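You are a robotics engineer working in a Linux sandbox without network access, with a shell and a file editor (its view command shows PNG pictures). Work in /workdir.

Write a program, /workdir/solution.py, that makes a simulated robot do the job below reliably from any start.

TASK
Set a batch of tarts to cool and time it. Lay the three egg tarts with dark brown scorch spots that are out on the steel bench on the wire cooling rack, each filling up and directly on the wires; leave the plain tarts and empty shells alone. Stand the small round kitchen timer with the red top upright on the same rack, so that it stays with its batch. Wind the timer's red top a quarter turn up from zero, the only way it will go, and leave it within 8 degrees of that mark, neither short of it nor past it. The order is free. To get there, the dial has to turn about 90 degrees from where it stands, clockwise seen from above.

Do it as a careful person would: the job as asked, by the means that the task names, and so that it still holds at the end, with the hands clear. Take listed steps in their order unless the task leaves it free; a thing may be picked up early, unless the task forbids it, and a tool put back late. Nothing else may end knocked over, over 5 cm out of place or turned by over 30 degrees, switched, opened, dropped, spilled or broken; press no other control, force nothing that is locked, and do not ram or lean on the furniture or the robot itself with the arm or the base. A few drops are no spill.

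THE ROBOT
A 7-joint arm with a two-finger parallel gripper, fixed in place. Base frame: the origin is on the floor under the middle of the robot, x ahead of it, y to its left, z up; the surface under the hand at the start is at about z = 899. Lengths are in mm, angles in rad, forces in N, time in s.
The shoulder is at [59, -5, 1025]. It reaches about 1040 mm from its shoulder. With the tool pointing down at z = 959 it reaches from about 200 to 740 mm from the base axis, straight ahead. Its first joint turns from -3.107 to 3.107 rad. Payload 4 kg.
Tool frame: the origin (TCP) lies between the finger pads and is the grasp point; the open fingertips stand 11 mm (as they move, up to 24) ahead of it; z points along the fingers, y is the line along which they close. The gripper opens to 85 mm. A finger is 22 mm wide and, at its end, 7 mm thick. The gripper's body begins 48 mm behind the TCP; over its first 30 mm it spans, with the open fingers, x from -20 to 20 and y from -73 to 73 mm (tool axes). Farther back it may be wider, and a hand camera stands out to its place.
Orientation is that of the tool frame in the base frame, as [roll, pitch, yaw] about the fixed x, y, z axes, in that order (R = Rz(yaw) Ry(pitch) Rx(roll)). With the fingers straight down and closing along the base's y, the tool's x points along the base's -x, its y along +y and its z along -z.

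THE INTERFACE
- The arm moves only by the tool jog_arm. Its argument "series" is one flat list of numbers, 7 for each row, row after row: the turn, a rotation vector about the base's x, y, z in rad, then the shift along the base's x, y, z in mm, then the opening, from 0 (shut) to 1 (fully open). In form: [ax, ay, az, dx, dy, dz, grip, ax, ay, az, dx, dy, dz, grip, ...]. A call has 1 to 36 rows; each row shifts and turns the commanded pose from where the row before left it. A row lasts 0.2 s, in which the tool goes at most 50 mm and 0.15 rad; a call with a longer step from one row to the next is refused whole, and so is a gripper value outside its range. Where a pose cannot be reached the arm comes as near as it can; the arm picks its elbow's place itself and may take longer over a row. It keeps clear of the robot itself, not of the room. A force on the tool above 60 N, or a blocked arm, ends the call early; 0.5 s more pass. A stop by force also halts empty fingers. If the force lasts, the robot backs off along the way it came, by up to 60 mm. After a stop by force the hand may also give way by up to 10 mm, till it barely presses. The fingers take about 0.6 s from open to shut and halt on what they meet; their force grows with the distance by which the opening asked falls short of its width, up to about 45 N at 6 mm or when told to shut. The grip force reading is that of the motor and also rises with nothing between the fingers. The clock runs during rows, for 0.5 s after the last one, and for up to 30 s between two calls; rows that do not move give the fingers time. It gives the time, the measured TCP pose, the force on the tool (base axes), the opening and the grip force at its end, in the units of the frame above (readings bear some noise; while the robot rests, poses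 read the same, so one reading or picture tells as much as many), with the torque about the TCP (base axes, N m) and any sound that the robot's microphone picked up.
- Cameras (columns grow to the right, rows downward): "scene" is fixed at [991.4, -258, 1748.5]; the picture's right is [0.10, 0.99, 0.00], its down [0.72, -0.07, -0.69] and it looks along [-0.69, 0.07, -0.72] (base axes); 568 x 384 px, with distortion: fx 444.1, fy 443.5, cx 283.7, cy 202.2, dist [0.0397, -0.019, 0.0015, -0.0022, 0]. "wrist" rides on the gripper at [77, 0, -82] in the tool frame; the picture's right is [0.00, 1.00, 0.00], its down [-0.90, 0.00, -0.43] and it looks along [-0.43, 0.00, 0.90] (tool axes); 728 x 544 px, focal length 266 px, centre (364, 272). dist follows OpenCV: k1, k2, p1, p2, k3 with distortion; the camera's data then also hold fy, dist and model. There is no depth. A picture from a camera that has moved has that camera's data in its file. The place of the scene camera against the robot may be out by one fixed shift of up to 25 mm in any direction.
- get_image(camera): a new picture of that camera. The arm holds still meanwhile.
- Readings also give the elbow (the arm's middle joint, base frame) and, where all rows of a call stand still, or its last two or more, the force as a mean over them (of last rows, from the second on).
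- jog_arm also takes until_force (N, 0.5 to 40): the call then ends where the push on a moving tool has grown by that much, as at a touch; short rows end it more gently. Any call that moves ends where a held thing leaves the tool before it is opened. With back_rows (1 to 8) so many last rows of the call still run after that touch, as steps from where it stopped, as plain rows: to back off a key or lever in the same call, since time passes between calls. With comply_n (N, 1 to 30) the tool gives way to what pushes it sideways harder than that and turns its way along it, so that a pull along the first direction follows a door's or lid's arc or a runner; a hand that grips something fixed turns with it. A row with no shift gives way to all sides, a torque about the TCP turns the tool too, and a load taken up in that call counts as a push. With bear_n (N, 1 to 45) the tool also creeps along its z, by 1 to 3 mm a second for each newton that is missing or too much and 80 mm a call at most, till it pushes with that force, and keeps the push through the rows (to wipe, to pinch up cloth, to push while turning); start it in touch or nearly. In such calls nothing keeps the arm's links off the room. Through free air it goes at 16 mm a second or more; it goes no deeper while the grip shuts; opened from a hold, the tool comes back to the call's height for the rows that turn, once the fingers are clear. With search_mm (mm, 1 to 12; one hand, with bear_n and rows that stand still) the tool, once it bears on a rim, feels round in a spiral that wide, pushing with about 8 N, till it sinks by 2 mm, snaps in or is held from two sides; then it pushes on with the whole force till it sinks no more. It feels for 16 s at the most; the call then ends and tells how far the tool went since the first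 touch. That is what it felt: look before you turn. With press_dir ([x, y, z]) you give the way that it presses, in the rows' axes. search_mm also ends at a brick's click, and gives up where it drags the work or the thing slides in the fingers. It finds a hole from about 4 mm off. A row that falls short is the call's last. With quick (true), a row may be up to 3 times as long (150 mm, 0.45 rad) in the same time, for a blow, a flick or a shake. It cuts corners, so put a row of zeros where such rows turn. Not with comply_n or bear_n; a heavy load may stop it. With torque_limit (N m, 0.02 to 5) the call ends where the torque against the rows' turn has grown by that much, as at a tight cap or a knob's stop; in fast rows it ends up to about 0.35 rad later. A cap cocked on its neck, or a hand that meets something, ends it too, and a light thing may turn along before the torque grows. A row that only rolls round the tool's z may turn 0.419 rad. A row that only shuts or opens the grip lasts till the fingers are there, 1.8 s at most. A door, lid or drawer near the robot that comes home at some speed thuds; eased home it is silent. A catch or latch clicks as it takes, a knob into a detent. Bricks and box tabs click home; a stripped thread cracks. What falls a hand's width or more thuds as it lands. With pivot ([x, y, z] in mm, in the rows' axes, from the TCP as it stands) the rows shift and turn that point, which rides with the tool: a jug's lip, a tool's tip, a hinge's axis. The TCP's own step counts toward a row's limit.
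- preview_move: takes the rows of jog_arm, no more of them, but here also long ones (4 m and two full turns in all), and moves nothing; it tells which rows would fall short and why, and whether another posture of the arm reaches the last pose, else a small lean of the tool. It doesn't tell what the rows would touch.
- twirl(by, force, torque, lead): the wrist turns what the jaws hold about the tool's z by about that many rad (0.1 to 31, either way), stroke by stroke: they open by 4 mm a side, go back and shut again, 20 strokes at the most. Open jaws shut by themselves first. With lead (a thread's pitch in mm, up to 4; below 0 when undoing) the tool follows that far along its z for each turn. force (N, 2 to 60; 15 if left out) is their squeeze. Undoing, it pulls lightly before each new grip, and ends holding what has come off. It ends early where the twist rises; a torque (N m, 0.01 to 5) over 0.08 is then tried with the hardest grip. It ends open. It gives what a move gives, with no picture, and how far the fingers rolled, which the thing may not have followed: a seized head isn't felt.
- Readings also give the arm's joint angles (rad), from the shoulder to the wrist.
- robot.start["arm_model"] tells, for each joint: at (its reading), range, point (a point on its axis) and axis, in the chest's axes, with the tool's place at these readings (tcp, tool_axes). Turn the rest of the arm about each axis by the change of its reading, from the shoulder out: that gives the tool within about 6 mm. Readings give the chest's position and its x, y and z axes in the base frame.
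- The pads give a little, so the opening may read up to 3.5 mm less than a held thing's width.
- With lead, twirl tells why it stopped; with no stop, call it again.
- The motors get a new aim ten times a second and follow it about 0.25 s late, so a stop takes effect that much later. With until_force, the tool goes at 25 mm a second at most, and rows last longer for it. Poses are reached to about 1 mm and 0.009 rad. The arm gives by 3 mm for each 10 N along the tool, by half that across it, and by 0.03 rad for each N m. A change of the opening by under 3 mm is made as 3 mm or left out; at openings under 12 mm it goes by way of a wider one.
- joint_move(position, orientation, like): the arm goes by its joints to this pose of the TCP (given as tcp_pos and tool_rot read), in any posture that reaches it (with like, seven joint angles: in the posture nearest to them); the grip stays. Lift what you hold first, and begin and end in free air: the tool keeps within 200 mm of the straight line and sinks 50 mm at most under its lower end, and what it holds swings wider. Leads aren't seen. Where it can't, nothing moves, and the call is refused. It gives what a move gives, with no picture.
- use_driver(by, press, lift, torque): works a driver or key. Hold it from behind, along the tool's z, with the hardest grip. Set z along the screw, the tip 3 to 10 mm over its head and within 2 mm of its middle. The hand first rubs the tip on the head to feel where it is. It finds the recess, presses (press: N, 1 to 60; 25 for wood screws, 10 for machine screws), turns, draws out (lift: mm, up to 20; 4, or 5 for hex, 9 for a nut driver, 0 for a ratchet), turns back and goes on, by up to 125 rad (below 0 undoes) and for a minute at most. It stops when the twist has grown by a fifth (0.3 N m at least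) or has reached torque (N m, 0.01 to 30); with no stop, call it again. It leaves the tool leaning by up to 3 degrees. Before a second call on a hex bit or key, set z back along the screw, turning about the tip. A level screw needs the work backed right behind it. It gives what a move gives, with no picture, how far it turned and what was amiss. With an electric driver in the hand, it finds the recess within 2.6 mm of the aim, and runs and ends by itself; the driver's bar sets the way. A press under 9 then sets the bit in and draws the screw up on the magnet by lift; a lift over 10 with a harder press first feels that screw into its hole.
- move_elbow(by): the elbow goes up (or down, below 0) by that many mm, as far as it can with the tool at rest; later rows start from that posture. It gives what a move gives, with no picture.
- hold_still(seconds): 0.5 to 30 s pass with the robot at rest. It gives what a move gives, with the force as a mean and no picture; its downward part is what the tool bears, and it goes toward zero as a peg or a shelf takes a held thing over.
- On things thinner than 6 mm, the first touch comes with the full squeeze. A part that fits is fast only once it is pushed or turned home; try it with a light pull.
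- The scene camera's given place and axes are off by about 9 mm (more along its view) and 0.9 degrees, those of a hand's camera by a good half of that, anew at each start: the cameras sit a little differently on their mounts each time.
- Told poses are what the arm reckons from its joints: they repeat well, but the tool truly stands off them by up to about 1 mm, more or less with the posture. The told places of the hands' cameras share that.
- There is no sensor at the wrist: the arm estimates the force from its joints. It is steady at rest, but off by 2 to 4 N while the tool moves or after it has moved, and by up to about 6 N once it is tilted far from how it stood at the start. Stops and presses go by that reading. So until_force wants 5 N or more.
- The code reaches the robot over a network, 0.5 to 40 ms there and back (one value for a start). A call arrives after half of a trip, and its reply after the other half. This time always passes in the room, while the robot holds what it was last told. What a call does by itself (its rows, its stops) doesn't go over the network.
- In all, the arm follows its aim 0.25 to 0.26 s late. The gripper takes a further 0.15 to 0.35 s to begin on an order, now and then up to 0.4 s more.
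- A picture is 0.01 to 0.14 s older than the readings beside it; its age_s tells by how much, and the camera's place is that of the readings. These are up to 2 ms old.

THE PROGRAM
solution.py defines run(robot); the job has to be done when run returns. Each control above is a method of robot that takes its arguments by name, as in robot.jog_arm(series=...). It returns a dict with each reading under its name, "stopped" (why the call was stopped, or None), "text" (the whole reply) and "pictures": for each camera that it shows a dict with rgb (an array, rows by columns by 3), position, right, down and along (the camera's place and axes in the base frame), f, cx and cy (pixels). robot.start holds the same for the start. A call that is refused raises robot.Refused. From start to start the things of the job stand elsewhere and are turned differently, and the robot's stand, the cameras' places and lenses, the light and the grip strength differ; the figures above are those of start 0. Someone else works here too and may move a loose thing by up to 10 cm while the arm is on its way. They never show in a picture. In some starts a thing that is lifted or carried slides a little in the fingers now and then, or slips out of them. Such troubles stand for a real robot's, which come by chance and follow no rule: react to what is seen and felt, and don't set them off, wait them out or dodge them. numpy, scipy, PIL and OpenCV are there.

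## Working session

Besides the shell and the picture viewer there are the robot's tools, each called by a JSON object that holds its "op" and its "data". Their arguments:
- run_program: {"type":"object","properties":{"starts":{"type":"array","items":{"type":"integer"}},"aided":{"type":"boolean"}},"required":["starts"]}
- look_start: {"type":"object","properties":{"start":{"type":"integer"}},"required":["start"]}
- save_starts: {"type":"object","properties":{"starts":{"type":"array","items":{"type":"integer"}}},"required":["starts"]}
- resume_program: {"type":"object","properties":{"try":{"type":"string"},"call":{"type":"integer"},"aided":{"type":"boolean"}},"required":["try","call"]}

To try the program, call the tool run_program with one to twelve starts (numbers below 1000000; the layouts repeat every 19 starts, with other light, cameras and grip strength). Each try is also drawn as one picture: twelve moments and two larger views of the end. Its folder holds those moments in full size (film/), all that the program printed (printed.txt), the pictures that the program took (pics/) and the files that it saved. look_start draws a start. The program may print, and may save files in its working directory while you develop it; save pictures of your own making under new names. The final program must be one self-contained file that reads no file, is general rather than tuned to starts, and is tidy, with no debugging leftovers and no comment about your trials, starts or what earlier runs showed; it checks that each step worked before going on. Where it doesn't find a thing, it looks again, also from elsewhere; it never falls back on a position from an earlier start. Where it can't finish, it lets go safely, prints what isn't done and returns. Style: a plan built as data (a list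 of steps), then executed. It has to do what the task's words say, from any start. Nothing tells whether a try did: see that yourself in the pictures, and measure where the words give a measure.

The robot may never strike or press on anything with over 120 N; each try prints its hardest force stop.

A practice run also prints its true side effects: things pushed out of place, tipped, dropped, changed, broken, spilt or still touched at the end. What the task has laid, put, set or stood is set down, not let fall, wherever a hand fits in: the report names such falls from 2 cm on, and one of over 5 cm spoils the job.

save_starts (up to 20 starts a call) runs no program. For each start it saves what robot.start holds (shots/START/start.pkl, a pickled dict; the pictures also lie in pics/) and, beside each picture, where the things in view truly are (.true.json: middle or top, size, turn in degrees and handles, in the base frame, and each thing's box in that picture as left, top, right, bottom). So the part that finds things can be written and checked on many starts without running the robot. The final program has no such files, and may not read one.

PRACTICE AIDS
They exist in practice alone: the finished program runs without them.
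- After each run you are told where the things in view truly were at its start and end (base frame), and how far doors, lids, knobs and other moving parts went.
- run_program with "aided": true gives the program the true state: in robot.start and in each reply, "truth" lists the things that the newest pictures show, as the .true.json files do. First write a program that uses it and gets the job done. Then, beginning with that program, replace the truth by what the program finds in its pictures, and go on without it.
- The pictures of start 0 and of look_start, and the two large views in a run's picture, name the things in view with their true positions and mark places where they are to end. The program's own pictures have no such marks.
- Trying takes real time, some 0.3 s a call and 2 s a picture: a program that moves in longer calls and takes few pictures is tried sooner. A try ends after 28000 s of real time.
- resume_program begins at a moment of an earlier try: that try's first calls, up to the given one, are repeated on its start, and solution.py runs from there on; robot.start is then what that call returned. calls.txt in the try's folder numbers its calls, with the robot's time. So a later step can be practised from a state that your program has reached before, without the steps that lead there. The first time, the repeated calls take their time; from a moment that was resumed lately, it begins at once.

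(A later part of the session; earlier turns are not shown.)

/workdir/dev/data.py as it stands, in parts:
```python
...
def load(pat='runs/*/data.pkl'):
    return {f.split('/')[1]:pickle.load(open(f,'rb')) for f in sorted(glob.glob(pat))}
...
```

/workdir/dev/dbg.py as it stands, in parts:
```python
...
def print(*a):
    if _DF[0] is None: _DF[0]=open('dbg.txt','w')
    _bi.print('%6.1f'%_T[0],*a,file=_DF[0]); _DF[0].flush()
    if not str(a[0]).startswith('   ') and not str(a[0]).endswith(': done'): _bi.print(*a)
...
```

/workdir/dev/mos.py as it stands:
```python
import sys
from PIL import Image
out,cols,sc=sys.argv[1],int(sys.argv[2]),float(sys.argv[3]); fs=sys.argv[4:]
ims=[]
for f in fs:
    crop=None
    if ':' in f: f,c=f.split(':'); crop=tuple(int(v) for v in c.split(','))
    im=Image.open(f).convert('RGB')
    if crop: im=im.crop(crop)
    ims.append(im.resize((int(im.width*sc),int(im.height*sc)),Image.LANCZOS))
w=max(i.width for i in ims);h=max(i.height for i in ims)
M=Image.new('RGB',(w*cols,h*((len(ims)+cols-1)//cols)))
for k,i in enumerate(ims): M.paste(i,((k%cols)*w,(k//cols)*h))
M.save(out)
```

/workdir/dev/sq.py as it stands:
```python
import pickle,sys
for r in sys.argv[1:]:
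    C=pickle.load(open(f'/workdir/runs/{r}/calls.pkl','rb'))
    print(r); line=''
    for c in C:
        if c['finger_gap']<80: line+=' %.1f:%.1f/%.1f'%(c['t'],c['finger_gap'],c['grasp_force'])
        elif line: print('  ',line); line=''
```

```bash
cd /workdir && sed -n 18,22p runs/021_start50/calls.txt && python3 - <<'EOF'
import pickle
C=pickle.load(open('runs/021_start50/calls.pkl','rb'))
print([c['text'] for c in C if c['t']==44.0][0][420:])
EOF
cat > solution.py <<'EOF'
import numpy as np, time
def run(robot):
    def jog(rows,**k):
        return robot.jog_arm(series=[float(v) for r in rows for v in r],**k)
    def fmt(r): return '%.2f:%.1f/%.1f/z%.1f%s'%(r['t']-t0,r['finger_gap'],r['grasp_force'],r['tcp_pos'][2]-z0,'!' if r['stopped'] else '')
    z0=robot.start['tcp_pos'][2]; t0=robot.start['t']
    for trial,(pre,ask) in enumerate([(None,62),(74,62),(None,58)]):
        if pre: jog([[0,0,0,0,0,0,pre/85]])
        t0=robot.get_image(camera='wrist')['t']
        r=jog([[0,0,0,0,0,0.3,ask/85]]); out=[fmt(r)]
        for i in range(16):
            r=robot.get_image(camera='wrist'); out.append(fmt(r) if 'finger_gap' in r else str(list(r)))
        print(pre,ask,' '.join(out))
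        jog([[0,0,0,0,0,-0.3,1]]); jog([[0,0,0,0,0,0,1]])
EOF
```

```text
18 38.1 s get_image
19 39.2 s jog_arm
20 41.8 s jog_arm
21 41.8 s get_image
22 44.0 s jog_arm
 [0.0, 1.0, 0.0], [0.0, 0.0, 1.0]]
stopped in row 1: the held thing left the tool; the commanded pose is now the measured one
```

{"op": "resume_program", "data": {"try": "021_start50", "call": 21}}

```text
start 50: the program crashed; ended at 42 s after 1 calls; force stops 0; side effects: none; picture: runs/022_start50/film.png
truly, at the start (base frame, mm): portuguese egg tart middle [539.0, -364.0, 915.0], turned 34.0 degrees; cooling rack top [491.0, -23.0, 918.0], turned -88.0 degrees; portuguese egg tart middle [497.0, -529.0, 915.0], turned -165.0 degrees; portuguese egg tart middle [369.0, 468.0, 915.0], turned 163.0 degrees; kitchen timer middle [540.0, 535.0, 917.0], turned 135.0 degrees; dial middle [540.0, 535.0, 947.0], turned to 0.0 degrees (shut 0.0, open 355.0); cooling rack middle [491.0, -23.0, 909.0], turned -88.0 degrees; pastry brush middle [696.0, 6.0, 907.0], turned -88.0 degrees; tongs middle [681.0, -333.0, 915.0], turned -88.0 degrees; kitchen scale tare button middle [761.0, -180.0, 919.0], slid to -0.0 (shut 0.0, open 2.0); kitchen scale middle [845.0, -122.0, 909.0], turned -88.0 degrees; egg wash bowl middle [809.0, 52.0, 923.0], turned -88.0 degrees
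truly, at the end (base frame, mm): portuguese egg tart middle [539.0, -364.0, 915.0], turned 34.0 degrees; cooling rack top [491.0, -23.0, 918.0], turned -88.0 degrees; portuguese egg tart middle [497.0, -529.0, 915.0], turned -165.0 degrees; portuguese egg tart middle [369.0, 468.0, 915.0], turned 163.0 degrees; kitchen timer middle [540.0, 535.0, 917.0], turned 135.0 degrees; dial middle [540.0, 535.0, 947.0], turned to 0.0 degrees (shut 0.0, open 355.0); tongs middle [681.0, -333.0, 915.0], turned -88.0 degrees; kitchen scale tare button middle [761.0, -180.0, 919.0], slid to -0.0 (shut 0.0, open 2.0); serving plate middle [731.0, -629.0, 912.0], turned -88.0 degrees; cooling rack middle [491.0, -23.0, 909.0], turned -88.0 degrees; four-tart box middle [882.0, -329.0, 925.0], turned -88.0 degrees; pastry brush middle [696.0, 6.0, 907.0], turned -88.0 degrees; kitchen scale middle [845.0, -122.0, 909.0], turned -88.0 degrees
truly, parts that move: dial turns from 0 (shut) to 355 (open) degrees: 0 at the start, 0 to 0 on the way, 0 at the end; kitchen scale tare button slides from 0 (shut) to 2 (open) mm: -0 at the start, -0 to -0 on the way, -0 at the end; mini oven temperature dial turns from 0 (shut) to 270 (open) degrees: 0 at the start, 0 to 0 on the way, 0 at the end; four-tart box lid turns from 0 (shut) to 115 (open) degrees: 87.7 at the start, 87.7 to 87.7 on the way, 87.7 at the end
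Traceback (most recent call last):
  File "solution.py", line 9, in run
    t0=robot.get_image(camera='wrist')['t']
       ~~~~~~~~~~~~~~~~~~~~~~~~~~~~~~~^^^^^
KeyError: 't'
```

```bash
cd /workdir && ls runs/016_start45 runs/022_start50 runs/022_start50/pics; ls dev; tail -30 runs/016_start45/solution.py 2>/dev/null
```

```text
runs/016_start45:
calls.txt
dbg.txt
film
film.png
pics
printed.txt
solution.py

runs/022_start50:
calls.txt
film
film.png
pics
printed.txt
solution.py

runs/022_start50/pics:
027_wrist.json
027_wrist.png
028_wrist.json
028_wrist.png
ba.py
build.sh
cal.pkl
conv.py
data.py
dbg.py
exp_grip.py
ld.py
m.png
m2.png
mos.py
p0_head.py
p1_vision.py
p2_move.py
p3_job.py
pv.py
scenes0.png
scenes12.png
scenes18.png
scenes6.png
sq.py
sub.py
summ.py
t1.py
t2.py
t3.py
t4.py
t5.py
t6.py
t7.py
t8.py
t_tip.py
wr0.png
wr1.png
xlib.py
    v=_sn(self); _LOG.append(dict(t=self.arm.t,p=v.tcp,R=v.tool,gap=v.gap,origin=v.told_origin,bench=self.bench,mount=self.mount)); return v
Job.snap=_snap
def run(robot):
    t=_tm.process_time()
    try: _run(robot)
    finally:
        _pk.dump(_LOG,open('views.pkl','wb')); _pk.dump(_CALLS,open('calls.pkl','wb')); print('   . cpu %.0f s, pictures %d'%(_tm.process_time()-t,len(_LOG)))
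        J=np.array([c['joint angles'] for c in _CALLS[3:]]); print('J |q3| %.2f |q5| %.2f q6 %.2f..%.2f |q7| %.2f q4 %.2f'%(abs(J[:,2]).max(),abs(J[:,4]).max(),J[:,5].min(),J[:,5].max(),abs(J[:,6]).max(),J[:,3].max()))

def run(robot):
    import builtins,time
    P=builtins.print
    arm=Arm(robot); g=arm.pose
    def width(rgb):
        dark=(rgb[335:400].max(axis=2)<75).sum(axis=0)>12
        c=np.nonzero(dark[215:515])[0]+215
        rows=(rgb[440:470].max(axis=2)<70).mean(axis=0)>0.5
        c=np.nonzero(rows[60:670])[0]
        return c.max()-c.min()
    def watch(n,dt):
        out=[]
        for i in range(n):
            r=robot.get_image(camera='wrist'); out.append(str(width(r['pictures']['wrist']['rgb']))); time.sleep(dt)
        return ' '.join(out)
    P('open',watch(1,0))
    for o in (61.5,61.5):
        arm.try_path([g],5)
        arm.opening=o; t=arm.t; s=arm.jog([np.array([0,0,0,0,0,1.5])]); P(o,round(arm.t-t,1),s,arm.gap,arm.squeeze,watch(24,0.08))
        t=arm.t; s=arm.jog([np.array([0,0,0,0,0,5.])]); P('  up',round(arm.t-t,1),s,arm.gap,arm.squeeze,watch(12,0.1))
        s=arm.try_path([g.shifted(1*UP)],5); arm.grip(OPEN)
```

View /workdir/runs/021_start50/pics/029_wrist.png

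```text
The path /workdir/runs/021_start50/pics/029_wrist.png does not exist. Please provide a valid path.
```

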